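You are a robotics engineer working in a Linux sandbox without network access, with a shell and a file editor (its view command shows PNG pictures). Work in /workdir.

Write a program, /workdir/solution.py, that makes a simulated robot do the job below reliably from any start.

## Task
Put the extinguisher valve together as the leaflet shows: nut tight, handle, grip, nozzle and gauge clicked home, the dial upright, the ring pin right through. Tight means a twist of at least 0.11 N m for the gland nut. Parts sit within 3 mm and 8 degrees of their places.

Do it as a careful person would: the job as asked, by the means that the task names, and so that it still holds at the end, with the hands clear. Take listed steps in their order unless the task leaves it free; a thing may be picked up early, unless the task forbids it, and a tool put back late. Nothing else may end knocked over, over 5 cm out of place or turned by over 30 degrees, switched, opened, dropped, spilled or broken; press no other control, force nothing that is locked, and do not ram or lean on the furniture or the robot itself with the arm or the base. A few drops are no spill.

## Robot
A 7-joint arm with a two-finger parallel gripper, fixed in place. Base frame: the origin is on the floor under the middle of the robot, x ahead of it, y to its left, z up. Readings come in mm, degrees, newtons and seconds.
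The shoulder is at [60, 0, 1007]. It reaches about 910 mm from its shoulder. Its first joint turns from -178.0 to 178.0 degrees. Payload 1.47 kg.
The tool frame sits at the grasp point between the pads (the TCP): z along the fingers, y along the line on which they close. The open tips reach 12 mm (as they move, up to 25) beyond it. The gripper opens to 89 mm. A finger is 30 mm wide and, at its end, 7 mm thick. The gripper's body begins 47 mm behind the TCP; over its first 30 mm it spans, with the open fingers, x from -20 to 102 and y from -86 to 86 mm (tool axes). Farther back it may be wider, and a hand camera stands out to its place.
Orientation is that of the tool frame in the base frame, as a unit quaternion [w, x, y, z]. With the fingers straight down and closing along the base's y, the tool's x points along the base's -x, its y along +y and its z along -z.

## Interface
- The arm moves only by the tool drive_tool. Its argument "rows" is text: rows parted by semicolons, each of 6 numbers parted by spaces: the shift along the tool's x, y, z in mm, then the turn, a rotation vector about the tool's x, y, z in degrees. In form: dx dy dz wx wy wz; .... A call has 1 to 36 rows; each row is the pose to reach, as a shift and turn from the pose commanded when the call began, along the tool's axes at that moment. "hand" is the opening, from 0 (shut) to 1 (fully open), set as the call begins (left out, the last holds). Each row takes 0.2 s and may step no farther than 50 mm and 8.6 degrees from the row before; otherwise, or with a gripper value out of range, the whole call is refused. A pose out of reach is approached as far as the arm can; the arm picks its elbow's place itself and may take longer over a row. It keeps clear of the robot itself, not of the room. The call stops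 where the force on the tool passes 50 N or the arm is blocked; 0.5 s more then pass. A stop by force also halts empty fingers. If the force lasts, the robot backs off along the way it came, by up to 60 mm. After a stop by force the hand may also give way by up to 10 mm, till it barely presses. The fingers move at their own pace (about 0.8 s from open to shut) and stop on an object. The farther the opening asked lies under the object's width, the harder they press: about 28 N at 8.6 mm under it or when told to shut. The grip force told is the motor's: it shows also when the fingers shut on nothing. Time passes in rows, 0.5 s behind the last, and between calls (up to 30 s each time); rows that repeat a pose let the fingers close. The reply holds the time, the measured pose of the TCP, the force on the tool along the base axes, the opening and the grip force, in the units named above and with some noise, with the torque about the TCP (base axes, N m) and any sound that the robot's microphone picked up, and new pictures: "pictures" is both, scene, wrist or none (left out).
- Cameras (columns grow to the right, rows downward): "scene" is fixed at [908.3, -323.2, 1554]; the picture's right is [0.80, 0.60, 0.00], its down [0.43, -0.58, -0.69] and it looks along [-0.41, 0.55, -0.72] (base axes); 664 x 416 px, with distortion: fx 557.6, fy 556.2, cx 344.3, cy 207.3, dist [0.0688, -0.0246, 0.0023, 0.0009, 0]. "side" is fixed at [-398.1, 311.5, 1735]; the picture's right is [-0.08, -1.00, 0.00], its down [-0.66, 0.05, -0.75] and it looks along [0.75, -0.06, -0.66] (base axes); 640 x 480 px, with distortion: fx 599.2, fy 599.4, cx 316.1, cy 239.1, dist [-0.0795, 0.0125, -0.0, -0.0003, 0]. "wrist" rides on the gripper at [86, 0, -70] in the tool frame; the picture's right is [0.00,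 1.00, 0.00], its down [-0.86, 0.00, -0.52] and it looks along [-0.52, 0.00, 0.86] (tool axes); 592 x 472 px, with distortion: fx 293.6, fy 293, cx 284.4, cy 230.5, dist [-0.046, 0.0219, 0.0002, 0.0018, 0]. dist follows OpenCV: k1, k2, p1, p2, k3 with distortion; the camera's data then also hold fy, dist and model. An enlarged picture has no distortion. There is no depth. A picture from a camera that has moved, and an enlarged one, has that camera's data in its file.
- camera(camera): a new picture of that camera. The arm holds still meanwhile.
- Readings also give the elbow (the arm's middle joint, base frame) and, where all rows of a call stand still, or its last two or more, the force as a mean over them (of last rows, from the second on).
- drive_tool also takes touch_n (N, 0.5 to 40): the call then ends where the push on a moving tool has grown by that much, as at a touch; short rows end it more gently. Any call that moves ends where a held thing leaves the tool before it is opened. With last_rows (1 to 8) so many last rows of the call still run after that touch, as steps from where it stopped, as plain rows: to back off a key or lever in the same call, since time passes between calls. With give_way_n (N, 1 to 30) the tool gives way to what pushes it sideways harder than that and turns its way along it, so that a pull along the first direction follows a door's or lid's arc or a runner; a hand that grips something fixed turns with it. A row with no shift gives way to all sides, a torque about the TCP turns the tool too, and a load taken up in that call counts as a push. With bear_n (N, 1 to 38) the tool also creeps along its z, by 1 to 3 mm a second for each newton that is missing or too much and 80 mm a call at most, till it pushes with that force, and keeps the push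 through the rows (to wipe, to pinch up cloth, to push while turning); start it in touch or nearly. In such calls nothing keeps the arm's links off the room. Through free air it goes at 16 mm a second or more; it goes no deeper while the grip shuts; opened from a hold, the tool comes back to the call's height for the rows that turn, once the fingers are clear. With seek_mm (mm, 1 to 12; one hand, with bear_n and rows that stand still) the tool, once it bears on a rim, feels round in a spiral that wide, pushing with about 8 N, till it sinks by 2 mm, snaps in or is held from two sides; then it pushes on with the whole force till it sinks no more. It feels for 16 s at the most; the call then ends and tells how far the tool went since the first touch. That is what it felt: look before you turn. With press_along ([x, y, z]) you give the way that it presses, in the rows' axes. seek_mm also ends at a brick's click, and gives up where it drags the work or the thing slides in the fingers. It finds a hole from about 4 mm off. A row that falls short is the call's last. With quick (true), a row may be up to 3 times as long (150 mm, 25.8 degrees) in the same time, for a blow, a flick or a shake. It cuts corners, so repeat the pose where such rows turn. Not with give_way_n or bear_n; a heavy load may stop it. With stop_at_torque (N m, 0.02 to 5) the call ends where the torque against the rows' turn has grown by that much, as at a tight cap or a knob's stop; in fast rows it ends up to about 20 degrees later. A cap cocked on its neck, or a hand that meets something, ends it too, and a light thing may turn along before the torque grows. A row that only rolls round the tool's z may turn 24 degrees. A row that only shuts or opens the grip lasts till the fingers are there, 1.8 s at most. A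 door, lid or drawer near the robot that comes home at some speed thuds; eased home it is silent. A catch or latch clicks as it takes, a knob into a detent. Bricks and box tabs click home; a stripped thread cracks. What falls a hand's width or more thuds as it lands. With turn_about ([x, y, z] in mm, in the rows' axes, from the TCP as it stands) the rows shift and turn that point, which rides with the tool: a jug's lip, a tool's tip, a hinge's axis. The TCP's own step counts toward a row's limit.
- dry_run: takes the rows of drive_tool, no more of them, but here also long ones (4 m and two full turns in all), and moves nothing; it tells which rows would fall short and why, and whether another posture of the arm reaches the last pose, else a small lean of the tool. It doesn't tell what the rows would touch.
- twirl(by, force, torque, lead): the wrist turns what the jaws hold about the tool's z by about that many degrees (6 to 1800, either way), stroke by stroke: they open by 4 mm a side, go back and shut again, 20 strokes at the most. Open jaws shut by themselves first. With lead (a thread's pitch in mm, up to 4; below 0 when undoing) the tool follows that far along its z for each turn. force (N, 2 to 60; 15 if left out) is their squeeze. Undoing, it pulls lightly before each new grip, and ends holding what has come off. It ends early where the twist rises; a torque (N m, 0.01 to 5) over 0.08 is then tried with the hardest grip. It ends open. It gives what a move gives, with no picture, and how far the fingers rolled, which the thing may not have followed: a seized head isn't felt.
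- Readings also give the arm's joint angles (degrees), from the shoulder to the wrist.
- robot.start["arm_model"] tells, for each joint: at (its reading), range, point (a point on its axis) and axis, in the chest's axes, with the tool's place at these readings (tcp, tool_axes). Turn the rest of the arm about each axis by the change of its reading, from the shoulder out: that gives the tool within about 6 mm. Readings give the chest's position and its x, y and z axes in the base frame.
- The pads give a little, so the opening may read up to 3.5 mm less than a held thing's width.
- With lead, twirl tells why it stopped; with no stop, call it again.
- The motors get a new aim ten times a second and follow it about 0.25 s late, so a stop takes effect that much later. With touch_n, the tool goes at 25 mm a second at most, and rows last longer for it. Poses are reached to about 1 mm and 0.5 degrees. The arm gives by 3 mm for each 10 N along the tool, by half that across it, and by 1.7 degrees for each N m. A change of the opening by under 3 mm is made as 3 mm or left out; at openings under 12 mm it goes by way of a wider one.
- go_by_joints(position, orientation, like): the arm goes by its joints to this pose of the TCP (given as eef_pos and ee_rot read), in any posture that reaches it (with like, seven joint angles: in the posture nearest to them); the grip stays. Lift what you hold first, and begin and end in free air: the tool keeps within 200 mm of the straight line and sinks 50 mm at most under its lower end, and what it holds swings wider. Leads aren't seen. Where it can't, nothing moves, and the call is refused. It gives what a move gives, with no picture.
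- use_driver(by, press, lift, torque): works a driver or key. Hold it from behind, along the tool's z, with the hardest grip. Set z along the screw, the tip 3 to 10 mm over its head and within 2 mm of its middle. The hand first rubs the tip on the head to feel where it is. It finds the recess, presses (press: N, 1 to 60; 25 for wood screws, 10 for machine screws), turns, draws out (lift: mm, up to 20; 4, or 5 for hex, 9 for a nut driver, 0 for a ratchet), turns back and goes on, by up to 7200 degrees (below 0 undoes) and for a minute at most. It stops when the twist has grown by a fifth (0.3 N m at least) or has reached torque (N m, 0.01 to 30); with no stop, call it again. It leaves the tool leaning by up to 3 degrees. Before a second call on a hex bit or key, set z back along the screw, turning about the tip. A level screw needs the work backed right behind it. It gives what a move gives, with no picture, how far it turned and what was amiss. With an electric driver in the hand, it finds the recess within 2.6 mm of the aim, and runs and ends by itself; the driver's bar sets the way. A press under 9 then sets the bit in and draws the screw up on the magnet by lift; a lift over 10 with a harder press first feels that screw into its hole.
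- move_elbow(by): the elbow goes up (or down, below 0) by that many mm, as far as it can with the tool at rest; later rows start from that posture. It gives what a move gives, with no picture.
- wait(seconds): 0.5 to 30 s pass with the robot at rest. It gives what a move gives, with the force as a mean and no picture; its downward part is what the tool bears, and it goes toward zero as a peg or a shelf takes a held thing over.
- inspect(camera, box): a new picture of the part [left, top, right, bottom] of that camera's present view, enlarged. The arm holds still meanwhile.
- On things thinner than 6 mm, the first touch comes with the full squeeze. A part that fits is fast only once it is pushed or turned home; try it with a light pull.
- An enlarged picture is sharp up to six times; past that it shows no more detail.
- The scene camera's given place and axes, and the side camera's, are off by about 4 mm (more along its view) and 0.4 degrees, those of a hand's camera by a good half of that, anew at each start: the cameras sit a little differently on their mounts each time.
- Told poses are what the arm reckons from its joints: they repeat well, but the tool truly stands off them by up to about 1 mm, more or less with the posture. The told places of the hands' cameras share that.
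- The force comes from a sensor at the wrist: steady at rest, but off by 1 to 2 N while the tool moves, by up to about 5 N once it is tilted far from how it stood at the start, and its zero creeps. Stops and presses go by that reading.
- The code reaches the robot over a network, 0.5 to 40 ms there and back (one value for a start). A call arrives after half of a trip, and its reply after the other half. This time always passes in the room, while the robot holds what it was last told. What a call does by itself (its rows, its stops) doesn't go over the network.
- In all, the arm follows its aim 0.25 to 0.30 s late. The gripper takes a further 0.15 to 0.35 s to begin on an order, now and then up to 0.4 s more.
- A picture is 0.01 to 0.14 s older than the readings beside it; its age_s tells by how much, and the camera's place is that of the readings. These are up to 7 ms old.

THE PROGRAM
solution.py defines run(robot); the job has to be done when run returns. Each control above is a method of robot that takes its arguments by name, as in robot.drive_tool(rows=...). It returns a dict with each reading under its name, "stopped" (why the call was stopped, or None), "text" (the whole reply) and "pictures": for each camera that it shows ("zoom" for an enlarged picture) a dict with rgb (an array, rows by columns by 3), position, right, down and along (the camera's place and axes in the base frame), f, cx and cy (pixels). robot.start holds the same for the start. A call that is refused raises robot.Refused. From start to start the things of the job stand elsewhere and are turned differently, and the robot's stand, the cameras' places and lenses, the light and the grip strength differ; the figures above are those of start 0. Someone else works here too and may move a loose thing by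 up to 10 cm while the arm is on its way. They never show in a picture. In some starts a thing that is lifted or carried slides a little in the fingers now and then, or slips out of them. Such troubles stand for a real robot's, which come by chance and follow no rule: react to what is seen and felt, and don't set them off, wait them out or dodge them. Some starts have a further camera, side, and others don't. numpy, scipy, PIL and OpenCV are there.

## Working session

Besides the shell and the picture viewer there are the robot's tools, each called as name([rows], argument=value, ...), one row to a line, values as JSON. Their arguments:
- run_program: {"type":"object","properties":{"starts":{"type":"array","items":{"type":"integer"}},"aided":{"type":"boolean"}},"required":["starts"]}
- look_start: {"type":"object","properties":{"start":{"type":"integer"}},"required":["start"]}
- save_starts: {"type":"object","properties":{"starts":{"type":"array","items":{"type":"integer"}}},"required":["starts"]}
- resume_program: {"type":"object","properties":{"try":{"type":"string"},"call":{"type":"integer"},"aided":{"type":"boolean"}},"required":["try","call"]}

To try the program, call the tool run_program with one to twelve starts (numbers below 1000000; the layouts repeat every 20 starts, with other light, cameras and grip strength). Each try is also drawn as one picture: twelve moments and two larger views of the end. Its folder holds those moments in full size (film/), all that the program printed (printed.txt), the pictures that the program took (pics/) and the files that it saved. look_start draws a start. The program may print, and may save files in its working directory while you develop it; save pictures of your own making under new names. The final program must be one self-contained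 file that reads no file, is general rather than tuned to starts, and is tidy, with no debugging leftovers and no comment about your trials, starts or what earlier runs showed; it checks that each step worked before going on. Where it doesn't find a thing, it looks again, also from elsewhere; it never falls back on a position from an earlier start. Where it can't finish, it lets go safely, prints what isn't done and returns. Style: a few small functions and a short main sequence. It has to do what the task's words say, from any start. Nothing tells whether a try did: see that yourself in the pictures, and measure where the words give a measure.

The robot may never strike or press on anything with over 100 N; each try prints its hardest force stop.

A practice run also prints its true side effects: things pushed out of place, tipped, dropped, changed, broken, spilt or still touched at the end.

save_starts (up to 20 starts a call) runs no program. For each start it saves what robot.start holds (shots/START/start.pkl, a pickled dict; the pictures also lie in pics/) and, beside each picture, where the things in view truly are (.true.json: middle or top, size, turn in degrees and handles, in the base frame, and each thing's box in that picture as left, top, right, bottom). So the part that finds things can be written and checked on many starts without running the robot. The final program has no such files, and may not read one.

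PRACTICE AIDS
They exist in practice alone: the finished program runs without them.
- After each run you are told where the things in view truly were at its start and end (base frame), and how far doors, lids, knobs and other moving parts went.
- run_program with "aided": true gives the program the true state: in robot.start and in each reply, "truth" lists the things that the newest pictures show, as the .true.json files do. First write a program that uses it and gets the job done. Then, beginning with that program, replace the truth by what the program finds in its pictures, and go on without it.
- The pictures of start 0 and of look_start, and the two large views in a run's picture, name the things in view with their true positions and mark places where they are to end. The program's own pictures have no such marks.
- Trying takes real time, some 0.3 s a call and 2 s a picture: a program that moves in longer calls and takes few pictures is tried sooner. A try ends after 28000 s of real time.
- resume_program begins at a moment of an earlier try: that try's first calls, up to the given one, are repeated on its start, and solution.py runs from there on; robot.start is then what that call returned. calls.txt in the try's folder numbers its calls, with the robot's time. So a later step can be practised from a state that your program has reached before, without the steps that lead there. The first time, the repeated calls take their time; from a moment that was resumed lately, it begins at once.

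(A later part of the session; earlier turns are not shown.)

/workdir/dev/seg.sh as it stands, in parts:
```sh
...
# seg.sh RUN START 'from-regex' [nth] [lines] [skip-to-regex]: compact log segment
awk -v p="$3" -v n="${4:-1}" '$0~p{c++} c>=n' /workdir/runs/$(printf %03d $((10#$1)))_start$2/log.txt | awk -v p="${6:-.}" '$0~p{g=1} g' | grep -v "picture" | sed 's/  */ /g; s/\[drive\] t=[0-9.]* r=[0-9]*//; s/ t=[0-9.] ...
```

```bash
cd /workdir && tac runs/035_start16/log.txt | awk '/PLAN gauge/{print; exit} {print}' | tac | awk '/CHECKPOINT nozzle/{exit} {print}' | sed -E 's/r=[0-9]+ //; s/ +/ /g; s/stopped in row/stop/' | grep -v 'go_by\|picture' | cut -c1-140 | head -70
```

```text
PLAN gauge rest 0 SEAT 2.3 w 30 tilts [38, 64] at [-159. -81. 13.] call 694
 695 [drive] t=1360.1 [-153.1 -84.5 122.5] w 38.8 F [0.2 0.7 0.6] | [-160. -81. 12.] 0/48.0 [('stops so far', 1)]
 696 [drive] t=1361.0 [-152.7 -85. 131. ] w 38.8 F [0.3 0.6 0.2] | [-160. -81. 12.] 0/48.0 [('stops so far', 1)]
 698 [drive] t=1367.2 [-158.7 -48.2 72.2] w 38.8 F [0.1 0.7 1. ] | [-160. -81. 12.] 0/48.0 [('stops so far', 1)]
 pregrasp gauge p164 0.84 moved [ 0.5 0.7 -0.3] turn [0. 0. 0.] err [-1.2 -1.1 0.1] tilt 0/0
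 700 [drive] t=1368.5 [-158.3 -56.7 60. ] w 38.8 F [-0.1 1. 1. ] | [-160. -81. 12.] 0/48.0 [('stops so far', 1)]
 701 [drive] t=1371.2 [-158.5 -75.1 36.2] w 38.8 F [0.2 0.7 1. ] | [-160. -81. 12.] 0/48.0 [('stops so far', 1)]
 702 [drive] t=1372.4 [-158.4 -75. 36.2] w 30.0 F [0.3 0.8 1.1] | [-158. -81. 13.] 1/48.0 [('stops so far', 1)]
 703 [drive] t=1373.6 [-158.2 -75.2 61.1] w 30.0 F [0. 0.7 0.6] | [-158. -81. 37.] 1/48.0 tool [10.2 0.3 22.2] [('stops so far', 1)]
 704 [drive] t=1374.9 [-158.3 -75.3 141.5] w 30.0 F [0.1 0.5 0.2] | [-158. -81. 118.] 1/48.0 tool [ 9.9 0.4 21.7] [('stops so far', 1)]
 707 [drive] t=1382.5 [ 2.9 -72.5 63.1] w 30.0 F [-0.5 -0.1 -1.5] | [ -1. -49. 59.] 91/0.0 tool [10.1 -0.1 21.8] [('stops so far', 1)]
 708 [drive] t=1383.5 [ 2.9 -72.7 63.1] w 30.0 F [-0.5 -0.1 -1.4] | [ -1. -49. 59.] 91/0.0 tool [10.2 -0.2 22. ] [('stops so far', 1)]
 inhand gauge p165 0.59 moved [-0.1 -0.8 -0.2] turn [ 0.1 -0.1 -0. ] err [-0.5 0.4 -0.2] tilt 91/90
 host p165 0.00 moved [-0.4 -0.1 0.2] turn [-0. -0. 0.]
 710 [drive] t=1384.6 [ 2.9 -72.7 63.1] w 30.0 F [-0.5 -0.2 -1.5] | [ -1. -49. 59.] 91/0.0 tool [10.2 -0.2 22. ] [('stops so far', 1)]
 711 [drive] t=1385.6 [ 3.2 -71.4 64.1] w 30.0 F [-0.4 -0.4 -1.5] | [ -1. -48. 60.] 91/1.0 tool [10. -0.2 21.8] [('stops so far', 1)]
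 712 [drive] t=1387.2 [ 3.2 -62.5 64. ] w 30.0 F [-0.4 -0.7 -0.3] | [ -1. -39. 60.] 91/1.0 tool [10.1 -0.2 21.8] stop 6: the force on the to
 left 7.6 call 712
 713 [drive] t=1390.0 [ 3.3 -56.3 65.4] w 30.0 F [ 0.3 -6.5 0.9] | [ -1. -33. 61.] 90/0.0 tool [10. -0.1 21.7] stop 3: it sank and bears aga
 714 [drive] t=1391.1 [ 3.3 -56.3 65.3] w 30.0 F [-0. -1.1 -0.6] | [ -1. -33. 61.] 90/0.0 tool [10.1 -0.2 21.7] stop 3: the force on the too
 left 1.4 call 714
 715 [drive] t=1392.3 [ 3.4 -56.2 65.2] w 30.0 F [-0.4 -6.7 1.6] | [ -1. -33. 61.] 90/0.0 tool [10. -0.4 21.6] [('stops so far', 1)]
 716 [drive] t=1393.5 [ 3.5 -56.2 65.3] w 30.0 F [ -1. -10.9 1.9] | [ -1. -33. 61.] 90/0.0 tool [ 9.9 -0.4 21.7] [('stops so far', 1)]
 717 [drive] t=1394.7 [ 3.5 -56.1 65.3] w 30.0 F [ -0.9 -16.8 3.9] | [ -1. -33. 61.] 90/0.0 tool [ 9.9 -0.4 21.6] [('stops so far', 1)]
 718 [drive] t=1395.8 [ 3.4 -56. 65.3] w 30.0 F [ -0.3 -20.6 4. ] | [ -1. -33. 61.] 90/0.0 tool [ 9.9 -0.4 21.5] [('stops so far', 1)]
 719 [drive] t=1397.0 [ 3.3 -55.6 65.3] w 29.5 F [ -0.8 -24.2 3.6] | [ -1. -33. 61.] 90/0.0 tool [ 9.8 -0.3 21.1] [('stops so far', 1)]
 720 [drive] t=1398.2 [ 3.2 -53.6 65.4] w 29.5 F [ -0.8 -25.5 2.3] | [ -1. -33. 61.] 90/0.0 tool [ 8.6 -0.3 19.5] [('stops so far', 1)]
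 721 [drive] t=1399.4 [ 3.1 -53.2 65.5] w 29.5 F [ -0.8 -28.2 2.1] | [ -1. -33. 61.] 90/-1.0 tool [ 8.4 -0.2 19.2] [('stops so far', 1)]
 722 [drive] t=1400.6 [ 3.7 -50. 65.6] w 29.5 F [ -0.6 -26.2 -0.4] | [ -1. -33. 61.] 90/0.0 tool [ 6. -0.4 17. ] [('stops so far', 1)]
 723 [drive] t=1401.3 [ 3.8 -50.4 65.6] w 29.5 F [-0.5 -1.3 -0.8] | [ -1. -33. 61.] 90/-1.0 tool [ 6.1 -0.5 17.4] [('stops so far', 1)]
 pressed -4.4 call 723
 724 [drive] t=1402.7 [ 3.8 -50.4 65.6] w 37.9 F [-0.3 -0.5 -0.8] | [ -1. -33. 61.] 90/0.0 [('stops so far', 1)]
 725 [drive] t=1404.0 [ 21.6 -81.4 83.4] w 37.9 F [-0. -0.4 -1. ] | [ -1. -33. 61.] 90/0.0 [('stops so far', 1)]
 726 [drive] t=1405.6 [ 20.8 -81.8 189.2] w 37.9 F [-0.3 -0.3 -1. ] | [ -1. -33. 61.] 90/0.0 [('stops so far', 1)]
 729 [drive] t=1410.2 [-40.2 -93.4 156.9] w 37.9 F [0. 0.1 0. ] | [ -1. -33. 61.] 90/0.0 [('stops so far', 1)]
 730 [drive] t=1411.8 [-40.5 -93.4 157. ] w 88.8 F [-0.3 0.1 0.1] | [ -1. -33. 61.] 90/0.0 [('stops so far', 1)]
 732 [drive] t=1412.8 [-41.1 -92.8 167.2] w 88.8 F [ 0.2 0.2 -0.2] | [ -1. -33. 61.] 90/0.0 [('stops so far', 1)]
 734 [drive] t=1418.6 [ 47.8 -86.8 157. ] w 88.8 F [0.1 0.3 0. ] | [ -1. -33. 61.] 90/0.0 [('stops so far', 1)]
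 final gauge p167 0.87 moved [-0.1 -1. -0.2] turn [ 0.4 -0.3 0.1] err [-0.9 -0.4 1.5] tilt 90/90
CHECKPOINT gauge 735
 736 [drive] t=1421.1 [ 47.6 -87.1 157.1] w 7.6 F [0. 0.2 0. ] | [ -1. -33. 61.] 90/0.0 [('stops so far', 1)]
 739 [drive] t=1429.8 [ 2.1 -93.5 63.5] w 7.6 F [-0.4 -0.3 -0.9] | [ -1. -33. 61.] 90/0.0 [('stops so far', 1)]
 740 [drive] t=1430.8 [ 1.8 -93.7 63.5] w 7.6 F [-0.5 -0.4 -0.9] | [ -1. -33. 61.] 90/0.0 [('stops so far', 1)]
 741 [drive] t=1431.8 [ 1.8 -93.7 63.5] w 7.6 F [-0.5 -0.3 -0.9] | [ -1. -33. 61.] 90/0.0 [('stops so far', 1)]
 742 [drive] t=1434.3 [ 3. -74.2 63. ] w 7.6 F [-0.4 -1.3 -1.2] | [ -1. -33. 61.] 90/0.0 stop 8: the force on the tool changed by as much a 
 tips at 0.5 call 742
 743 [drive] t=1435.5 [ 3. -74. 62.9] w 7.6 F [-0.4 -6.4 0.5] | [ -1. -33. 61.] 90/0.0 [('stops so far', 1)]
 744 [drive] t=1436.7 [ 3.1 -73.8 62.8] w 7.6 F [ -1.1 -11.3 2.4] | [ -1. -33. 61.] 90/0.0 [('stops so far', 1)]
 745 [drive] t=1437.9 [ 3.1 -73.8 63. ] w 8.0 F [ -0.5 -15. 2.5] | [ -1. -33. 61.] 90/0.0 [('stops so far', 1)]
 746 [drive] t=1439.0 [ 3.2 -73.7 63.1] w 8.0 F [ -0.7 -19.1 2.5] | [ -1. -33. 61.] 90/0.0 [('stops so far', 1)]
 747 [drive] t=1440.2 [ 3.2 -73.6 63. ] w 8.0 F [ -0.7 -25.1 4.5] | [ -1. -33. 60.] 90/0.0 [('stops so far', 1)]
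 748 [drive] t=1441.4 [ 3.3 -73.5 63. ] w 8.0 F [ -1.2 -29. 4.5] | [ -1. -33. 60.] 90/0.0 [('stops so far', 1)]
 749 [drive] t=1442.6 [ 3.1 -72.3 63.5] w 8.0 F [ -0.2 -32.1 4.7] | [ -1. -32. 61.] 90/0.0 snap [('stops so far', 1)]
 750 [drive] t=1443.3 [ 3.2 -73. 63.8] w 7.6 F [-0.2 -2.5 -0.9] | [ -1. -32. 61.] 90/0.0 [('stops so far', 1)]
 751 [drive] t=1444.3 [ 3.3 -87. 63.3] w 7.6 F [-0.3 -0.4 -1.4] | [ -1. -32. 61.] 90/0.0 [('stops so far', 1)]
 752 [drive] t=1445.9 [ 3.3 -87.9 181.5] w 7.6 F [-0.2 -0.5 -1.1] | [ -1. -32. 61.] 90/0.0 [('stops so far', 1)]
 755 [drive] t=1450.6 [-40.8 -92. 156.8] w 7.6 F [-0. -0.2 -0.3] | [ -1. -32. 61.] 90/0.0 [('stops so far', 1)]
 756 [drive] t=1452.6 [-40.6 -92.1 156.7] w 88.3 F [ 0. 0.2 -0.1] | [ -1. -32. 61.] 90/0.0 [('stops so far', 1)]
 758 [drive] t=1453.5 [-41.5 -92. 167.6] w 88.3 F [ 0.2 0.5 -0.2] | [ -1. -32. 61.] 90/0.0 [('stops so far', 1)]
 760 [drive] t=1459.4 [ 47.5 -87.3 155.8] w 88.3 F [-0.1 0.5 -0.5] | [ -1. -32. 61.] 90/0.0 [('stops so far', 1)]
 final gauge p169 0.85 moved [-0. 0.1 0.3] turn [ 0.4 -0.3 0. ] err [-0.9 -0.6 1.1] tilt 90/90
```

```bash
cd /workdir && awk '/PLAN gauge/{p=1} /CHECKPOINT nozzle/{exit} p' runs/038_start64/log.txt | sed -E 's/r=[0-9]+ //; s/ +/ /g; s/stopped in row/stop/' | grep 'snap\|pressed\|final\|PLAN' | cut -c1-140; grep 'CHECKPOINT' runs/038_start64/log.txt | tail -4; ls runs/038_start64/c_*; grep -l restore dev/*.py | head; cat dev/e2*.py 2>/dev/null | head -20
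```

```text
PLAN gauge rest 0 SEAT 3.9 w 30 tilts [44, 69] at [284. 154. 12.] call 295
 325 [drive] t=688.8 [ -7.7 -49.1 65.1] w 29.1 F [ -1.1 -28.5 1.1] | [ 0. -32. 61.] 90/-90.0 tool [ 6.5 0.5 18. ] snap 
 pressed -3.6 clicked call 326
 final gauge p68 0.93 moved [ 0. -0.1 0.2] turn [-0. -0.2 0.3] err [ 0. -0.3 0.8] tilt 90/90
CHECKPOINT ring pin 256
CHECKPOINT gauge 288
CHECKPOINT nozzle 338
CHECKPOINT nozzle 397
runs/038_start64/c_110.pkl
runs/038_start64/c_141.pkl
runs/038_start64/c_154.pkl
runs/038_start64/c_180.pkl
runs/038_start64/c_219.pkl
runs/038_start64/c_256.pkl
runs/038_start64/c_288.pkl
runs/038_start64/c_338.pkl
runs/038_start64/c_397.pkl
runs/038_start64/c_52.pkl
runs/038_start64/c_82.pkl
dev/e12.py
dev/e13.py
dev/e14.py
dev/e15.py
dev/e16.py
dev/x_note.py
def run(robot):
    a = Arm(robot)
    def shot(name, P, az, el, dist, half):
        T = view_pose(P, az, el, dist)
        try:
            a.jump(pose(T[:3, :3], [T[0, 3], T[1, 3], max(T[2, 3], 0) + 100]))
        except robot.Refused as e:
            print(name, "refused", e); return
        a.move(T, hold=2)
        p = a.snap(name)
        if half: a.snap(name + "z", zbox(p, P, half))
        if name == "leaf":
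            for i, (u, v) in enumerate([(180,170),(300,170),(400,170),(160,240),(245,240),(325,240),(400,240)]):
                a.snap("leaf%d" % i, [u-55, v-44, u+55, v+44])
        a.move(pose(T[:3, :3], T[:3, 3] + UP * 100))
    shot("leaf", [660, 330, 885], 225, 30, 330, 0)
    shot("s0", [624, 204, 770], 50, 90, 200, 70)
    shot("s1", [624, 204, 770], 250, 30, 190, 65)
    shot("n0", [533, -40, 758], 0, 90, 170, 42)
    shot("n1", [533, -40, 758], 250, 30, 170, 42)
```

```bash
cd /workdir && ls && wc -l src/*
```

```text
__pycache__
dev
pics
runs
shots
solution.py
src
start0
v
  244 src/1_geometry.py
  138 src/2_models.py
  252 src/3_vision.py
  185 src/4_arm.py
  178 src/5_parts.py
  122 src/6_cell.py
  236 src/7_find.py
  122 src/8_plan.py
  323 src/9_job.py
 1800 total
```

```bash
cd /workdir && cat src/9_job.py
```

```text
# ---------------------------------------------------------------- handling

def go_near(cell, T, q, offset):
    """Travel to the pose that lies by an offset beside T, in the posture akin to q."""
    near = shift(offset) @ T
    postures, reached = cell.chain.solve([near], q)
    if not reached[0]:
        raise Trouble("the way to a hold is out of reach")
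    cell.travel(near, postures[0], touch_n=8)


def perched(cell, part):
    return part.pose is not None and bottom(part.shape, part.pose) > cell.table + 35


def take(cell, part):
    """Grip the part as planned, after a last look, and lift it or draw it off the valve."""
    plan, width = part.plan, part.plan.group.width
    T = plan.poses[0] @ plan.grasp
    cell.fingers(width + MARGIN)
    go_near(cell, T, plan.postures[0], -45 * T[:3, 2])
    view = cell.picture(apply(plan.poses[0], part.shape.middle), part.shape.radius + 15)
    starts = [shift(d) @ plan.poses[0] for d in (0 * Z, *2.5 * around(Z, 4))]
    seen, score = best_match(part.shape, starts, [view], (1.2, 1.2, .5, .3, .3, 1.5), cell.things(part))
    note("pregrasp", part, seen, score, plan.poses[0])
    if score < .42:
        raise Trouble(f"the {part.name} is no longer where it was")
    T = seen @ plan.grasp
    cell.home_in(T @ shift(-30 * Z))
    if cell.advance(T[:3, 2], 30, touch_n=4) > 3:
        raise Trouble(f"the fingers met something at the {part.name}")
    if part.name == "ring pin" and not plan.group.seats:       # lying flat, it is caught only with the tips right down
        cell.lower(2)
    cell.fingers(0)
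    if not max(2, width - 3.5) < cell.opening < width + 2.5:
        cell.fingers(width + MARGIN)
        raise Trouble(f"the {part.name} was not gripped properly")
    cell.held, cell.in_hand = part, inv(plan.grasp @ nudge(twist(inv(T) @ cell.T) * [1, 0, 1, 0, 1, 0]))
    cell.advance(*((-cell.way(part), part.lead) if perched(cell, part) else (Z, 25)))


def let_go(cell):
    """Open the fingers a little and draw them back."""
    cell.held.pose, cell.held = cell.carried, None
    cell.line(cell.T, opening=cell.opening + MARGIN)
    cell.advance(cell.T[:3, 2], -40)


def measure_hold(cell, view):
    """Find how the held part sits between the pads now: it may have slid on the way. False if it is not made out."""
    part, pads = cell.held, cell.T @ shift(15 * Z)
    play = 1.5, .4, 1.5, part.wobble, 1.5, part.wobble
    T, score = matched(part.shape, cell.carried, [view], play, cell.things(), pads)
    note("inhand", part, T, score, cell.carried)
    cell.in_hand = inv(cell.T) @ T
    return score > .42


def set_down(cell, goal, posture):
    """Put the held part on the bench or into the holder, in that pose."""
    part = cell.held
    go_near(cell, goal @ inv(cell.in_hand), posture, 22 * Z)
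    measure_hold(cell, cell.picture(apply(cell.carried, part.shape.middle), part.shape.radius + 15))
    cell.home_in(shift(20 * Z) @ goal @ inv(cell.in_hand))
    if cell.lower(22) > 7:
        raise Trouble(f"the {part.name} met something as it was set down")
    let_go(cell)
    part.pose = goal


def hemmed_in(cell, part):
    return bottom(part.shape, part.pose) < cell.table + 3 and clearance(part.shape, part.pose, cell.things(part)) < 10


def draw_clear(cell, part):
    """Draw a part towards free room, with the shut finger tips on its top."""
    note("DRAG")
    top, hand, ways, others = foremost(part.shape, part.pose, Z), hand_shape(0), 25 * around(Z, 16), cell.things(part)
    room = clearances(part.shape, part.pose, ways, others, 25) + clearances(part.shape, part.pose, ways / 2, others, 2)
    outward, off_bench = ways @ unit(top - cell.chain.shoulder), cell.from_edge(top + 2 * ways) < 20
    way = ways[np.argmax(room - 25 * off_bench - outward / 10)]
    leans = [SAME] + [turn(axis, lean) for axis in around(Z, 8) for lean in (20, 40, 55)]
    turns = [L @ turn(X, 180) @ S for L in leans for S in spins(30)]
    goals = [shift(top - foremost(hand, R, -Z)) @ R for R in turns]
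    postures, strain = cell.chain.postures(goals, cell.table)
    path = np.array([20 * Z, 10 * Z, 0 * Z, way / 2, way, way + 15 * Z, way + 30 * Z])
    gaps = np.array([clearances(hand, T, path, others, 10).min() if reached else 0
                     for T, reached in zip(goals, np.isfinite(strain))])
    best = np.argmin(strain + [angle(R[:3, 2], -Z) / 20 for R in turns] - gaps + 100 * (gaps < 2))
    if gaps[best] < 2:
        raise Trouble(f"the fingers cannot get at the {part.name}")
    cell.fingers(0)
    go_near(cell, goals[best], postures[best], 20 * Z)
    cell.lower(24)
    cell.advance(-Z, 2.5)
    cell.line(shift(way) @ cell.aim, 3)
    cell.advance(Z, 30)
    part.pose = None if perched(cell, part) else shift(way) @ part.pose


def put_back(cell, part):
    """Set the held part down the way it was taken up, on a free spot of the bench if one is handy."""
    taken = part.plan.poses[0]
    goals = [stood(part, S @ taken, spot) for spot in free_spots(cell, part) for S in spins(30)] + [taken]
    hands = [T @ inv(cell.in_hand) for T in goals]
    postures, strain = cell.chain.postures(hands, cell.table)
    best = np.argmin(strain - [cell.gap(T, 10) for T in hands] + 8 * (np.arange(len(goals)) == len(goals) - 1))
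    set_down(cell, goals[best], postures[best])


def recover(cell):
    """Put back what is held, and get the hand clear of everything."""
    with suppress(Trouble):
        if cell.held:
            put_back(cell, cell.held)
    with suppress(Trouble):
        if cell.held:
            cell.lower(cell.lowest(cell.T))
            let_go(cell)
        elif min(cell.gap(cell.T, 15), cell.lowest(cell.T)) < 15:
            cell.line(cell.T @ shift(-35 * Z), 15, 1)


# ---------------------------------------------------------------- assembling

def valve_seen(cell, view):
    """Where a picture shows the valve; the arm and the camera are a little off in each posture."""
    return fit(BODY, cell.valve, [view], (1.3, 1.3, 1.3, .2, .2, .3), cell.things()[1:] + cell.moving(cell.T)[1:])[0]


def line_up(cell, part, way):
    """Line the held part up before its seat by sight. Returns its pose at the seat."""
    before, goal = shift(-part.lead * way), part.plan.poses[1]
    cell.line(before @ goal @ inv(cell.in_hand), 15, 1)
    view = cell.picture((apply(cell.carried, part.shape.middle) + apply(cell.valve, 70 * Z)) / 2, 70)
    seen = measure_hold(cell, view)
    goal = valve_seen(cell, view) @ inv(cell.valve) @ goal
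    note("host", None, goal, 0, part.plan.poses[1])
    if not seen or clearance(hand_shape(round(cell.opening)), goal @ inv(cell.in_hand), cell.things(), 1) < -.5:
        raise Trouble(f"the {part.name} has slid too far in the fingers")
    cell.home_in(before @ goal @ inv(cell.in_hand))
    return goal


def slide_in(cell, part, goal, way):
    """Move the held part to its seat, feeling for the opening where it catches, and click it in.

    Rubbing round on the rim would turn the nozzle in the fingers, so that one is only touched to it here and there.
    """
    def left():
        return (goal - cell.carried)[:3, 3] @ way

    idle, cell.clicked = cell.force, False
    for again in range(3):
        if again and part.name == "nozzle":
            cell.probe(way)
        elif again:
            cell.seek(way)
        cell.advance(way, max(0, left() + 6), touch_n=part.touch)
        note("left %.1f" % left())
        if left() < part.entered:
            if part.clicks:
                cell.press(way, left() + 3, 40, idle)
                note("pressed %.1f" % left())
            if cell.clicked or part.name != "grip":     # a grip that has not clicked would tip off
                return True
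            break
    cell.advance(way, left() - part.lead)
    return False


def insert(cell, part):
    way = cell.way(part)
    go_near(cell, part.plan.poses[1] @ inv(cell.in_hand), part.plan.postures[1], -part.lead * way)
    if not any(slide_in(cell, part, line_up(cell, part, way), way) for _ in range(2)):
        raise Trouble(f"the {part.name} did not go in")
    part.placed = True
    let_go(cell)
    return cell.clicked


def push_home(cell, part):
    """Press on the back of a placed part with the finger tips. True if it clicks or is felt to be all the way in."""
    way, plan, goal = cell.way(part), part.seating, part.seating.poses[1]
    opening = 8 if part.name == "gauge" else max(0, plan.group.width - 10)
    hand = pose((goal @ plan.grasp)[:3, :3])
    leading_edge = apply(hand, (np.clip(150 * way @ hand[:3, 0], -15, 15), 0, tip_reach(opening)))
    T = shift(apply(goal, part.shape.cloud[:, 2].max() * Z) - leading_edge) @ hand
    cell.fingers(opening)
    go_near(cell, T, plan.postures[1], -20 * way)
    cell.home_in(shift(-20 * way) @ T)
    idle, cell.clicked = cell.force, False
    left = cell.advance(way, 20, touch_n=4)
    note("tips at %.1f" % left)
    force = cell.press(way, left + 3 * part.clicks, 43 if part.clicks else 8, idle)
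    left = (T - cell.T)[:3, 3] @ way
    cell.advance(way, -15)
    return cell.clicked or left < 1.5 and (force > 30 or not part.clicks)


def tighten(cell):
    """Grip the placed nut from above and screw it down until the twist rises."""
    goals = [cell.valve @ shift((98 + tip_reach(27)) * Z) @ turn(X, 180) @ S for S in spins(30)]
    postures, strain = cell.chain.postures(goals, cell.table)
    best = np.argmin(strain + (postures[:, 6] / 150) ** 2)
    cell.fingers(38)
    go_near(cell, goals[best], postures[best], 35 * Z)
    cell.home_in(shift(30 * Z) @ goals[best])
    if cell.advance(-Z, 30, touch_n=4) > 3:
        raise Trouble("the fingers met something at the nut")
    tight = any("torque" in str(cell.call("twirl", by=720, force=20, torque=.2, lead=1.5)["stopped"]) for _ in range(3))
    cell.aim = cell.T
    cell.advance(Z, 45)
    return tight


def seat_views(cell, part, sides=((-50, 35), (50, 35))):
    """Pictures of a part's seat, each set right by the valve body in it."""
    middle = apply(part.seating.poses[1], part.shape.middle)
    views = [cell.look(middle, part.shape.radius + 40, *side, 220) for side in sides]
    for view in views:
        view.T = cell.valve @ inv(valve_seen(cell, view)) @ view.T
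    return views


def find_perched(cell, part, views):
    """The pose in which the part hangs askew at its seat, or None."""
    way, seat, others = cell.way(part), part.seating.poses[1], cell.things(part)
    axes = frame(way, cell.valve[:3, :3] @ (X + Z), apply(seat, part.shape.middle))
    spots = apply(axes, np.vstack([grid(*[range(-15, 16, 3)] * 2, out) for out in np.arange(12, -part.lead, -3)]))
    spots = spots[~BODY.contains(apply(inv(cell.valve), spots))]
    upright, found = pose(seat[:3, :3]) @ shift(-part.shape.middle), []
    for lean in (0, 6, 12, 18, 24, 32, 42, 54, 66, 78, 90):
        poses = [turn((axes @ S)[:3, 0], lean) @ upright for S in spins(30 if lean else 360)]
        found += search(part.shape, poses, spots, views, 3, 1)
    found.sort(key=lambda f: -f[0])
    fits = [matched(part.shape, T, views, (3, 3, 3, 8, 8, 8), others) for _, T in found[:5]]
    T, score = max(fits, key=lambda f: f[1], default=(None, 0))
    note("perched", part, T, score, seat)
    return T if score > .75 else None


def check_seat(cell, part):
    """Look whether the part is right home, or straight at its seat and worth a push, or has to be taken off again."""
    way, hidden = cell.way(part), part.settles > 20
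    home = part.pose = shift(part.settles * way) @ part.seating.poses[1]
    views = seat_views(cell, part, [(0, 88)]) if hidden else seat_views(cell, part)
    starts = [shift(-out * way) @ home for out in ((0,) if hidden else (0, 4, 8))]
    T, score = best_match(part.shape, starts, views, (2, 2, 2, 3, 3, 3), [] if hidden else cell.things(part))
    if part.name == "gauge":
        T = read_dial(part, T, views)
    note("final", part, T, score, home)
    off, askew = norm(apply(T, part.shape.middle) - apply(home, part.shape.middle)), norm(twist(inv(home) @ T)[3:])
    fast = part.secured or not (part.clicks or part.name == "gland nut")
    rim_bare = coloured(views, "bright", apply(cell.valve, 10 * around(Z, 24) + 99 * Z)).mean() < .05
    there = score > .52 and rim_bare if hidden else score > .45
    part.home = there and fast and off < (4.5 if part.clicks else 2.5) and askew < 7.5
    part.placed = part.home or there and part.pushes < 2
    if not part.home:
        part.pose = T if part.placed else find_perched(cell, part, seat_views(cell, part) if hidden else views)


def advance_part(cell, part):
    """Bring the part one stage nearer to being home."""
    if part.placed:
        part.pushes += 1
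        part.secured = tighten(cell) if part.name == "gland nut" else push_home(cell, part)
    else:
        if not perched(cell, part):
            locate(cell, part)
        part.plan, part.secured, part.pushes = choose_plan(cell, part), False, 0
        if not part.plan or part.plan.cost > 15 and hemmed_in(cell, part):
            return draw_clear(cell, part)
        note("plan", part)
        take(cell, part)
        if not part.plan.seating:
            return set_down(cell, part.plan.poses[1], part.plan.postures[1])
        part.seating = part.plan
        part.secured = insert(cell, part)
    check_seat(cell, part)


def install(cell, part):
    """Work on one part until it is home, putting right what goes wrong."""
    troubles = 0
    for _ in range(18):
        try:
            if part.pose is None and part.seating:
                check_seat(cell, part)
            if part.home:
                return
            advance_part(cell, part)
        except Lost:
            raise
        except Trouble as trouble:
            print(f"{trouble}; trying again")
            recover(cell)
            troubles += 1
            if perched(cell, part):
                part.pose = None
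            if part.plan:
                part.plan.group.costs = part.plan.group.costs + 1
            if troubles % 3 == 0 and not part.placed:
                take_stock(cell, 25 * (-1) ** troubles)
    raise Lost(f"the {part.name} could not be fitted")


def run(robot):
    cell = Cell(robot)
    parked = cell.T, cell.q
    try:
        find_valve(cell)
        take_stock(cell, 0)
        for part in cell.parts:
            install(cell, part)
        for part in cell.parts[4:-1]:       # see that the later steps have loosened nothing
            check_seat(cell, part)
            install(cell, part)
    except Trouble as trouble:
        print(f"Stopped: {trouble}. Not done: {', '.join(p.name for p in cell.parts if not p.home)}.")
        recover(cell)
    with suppress(Trouble):
        cell.travel(*parked)
```

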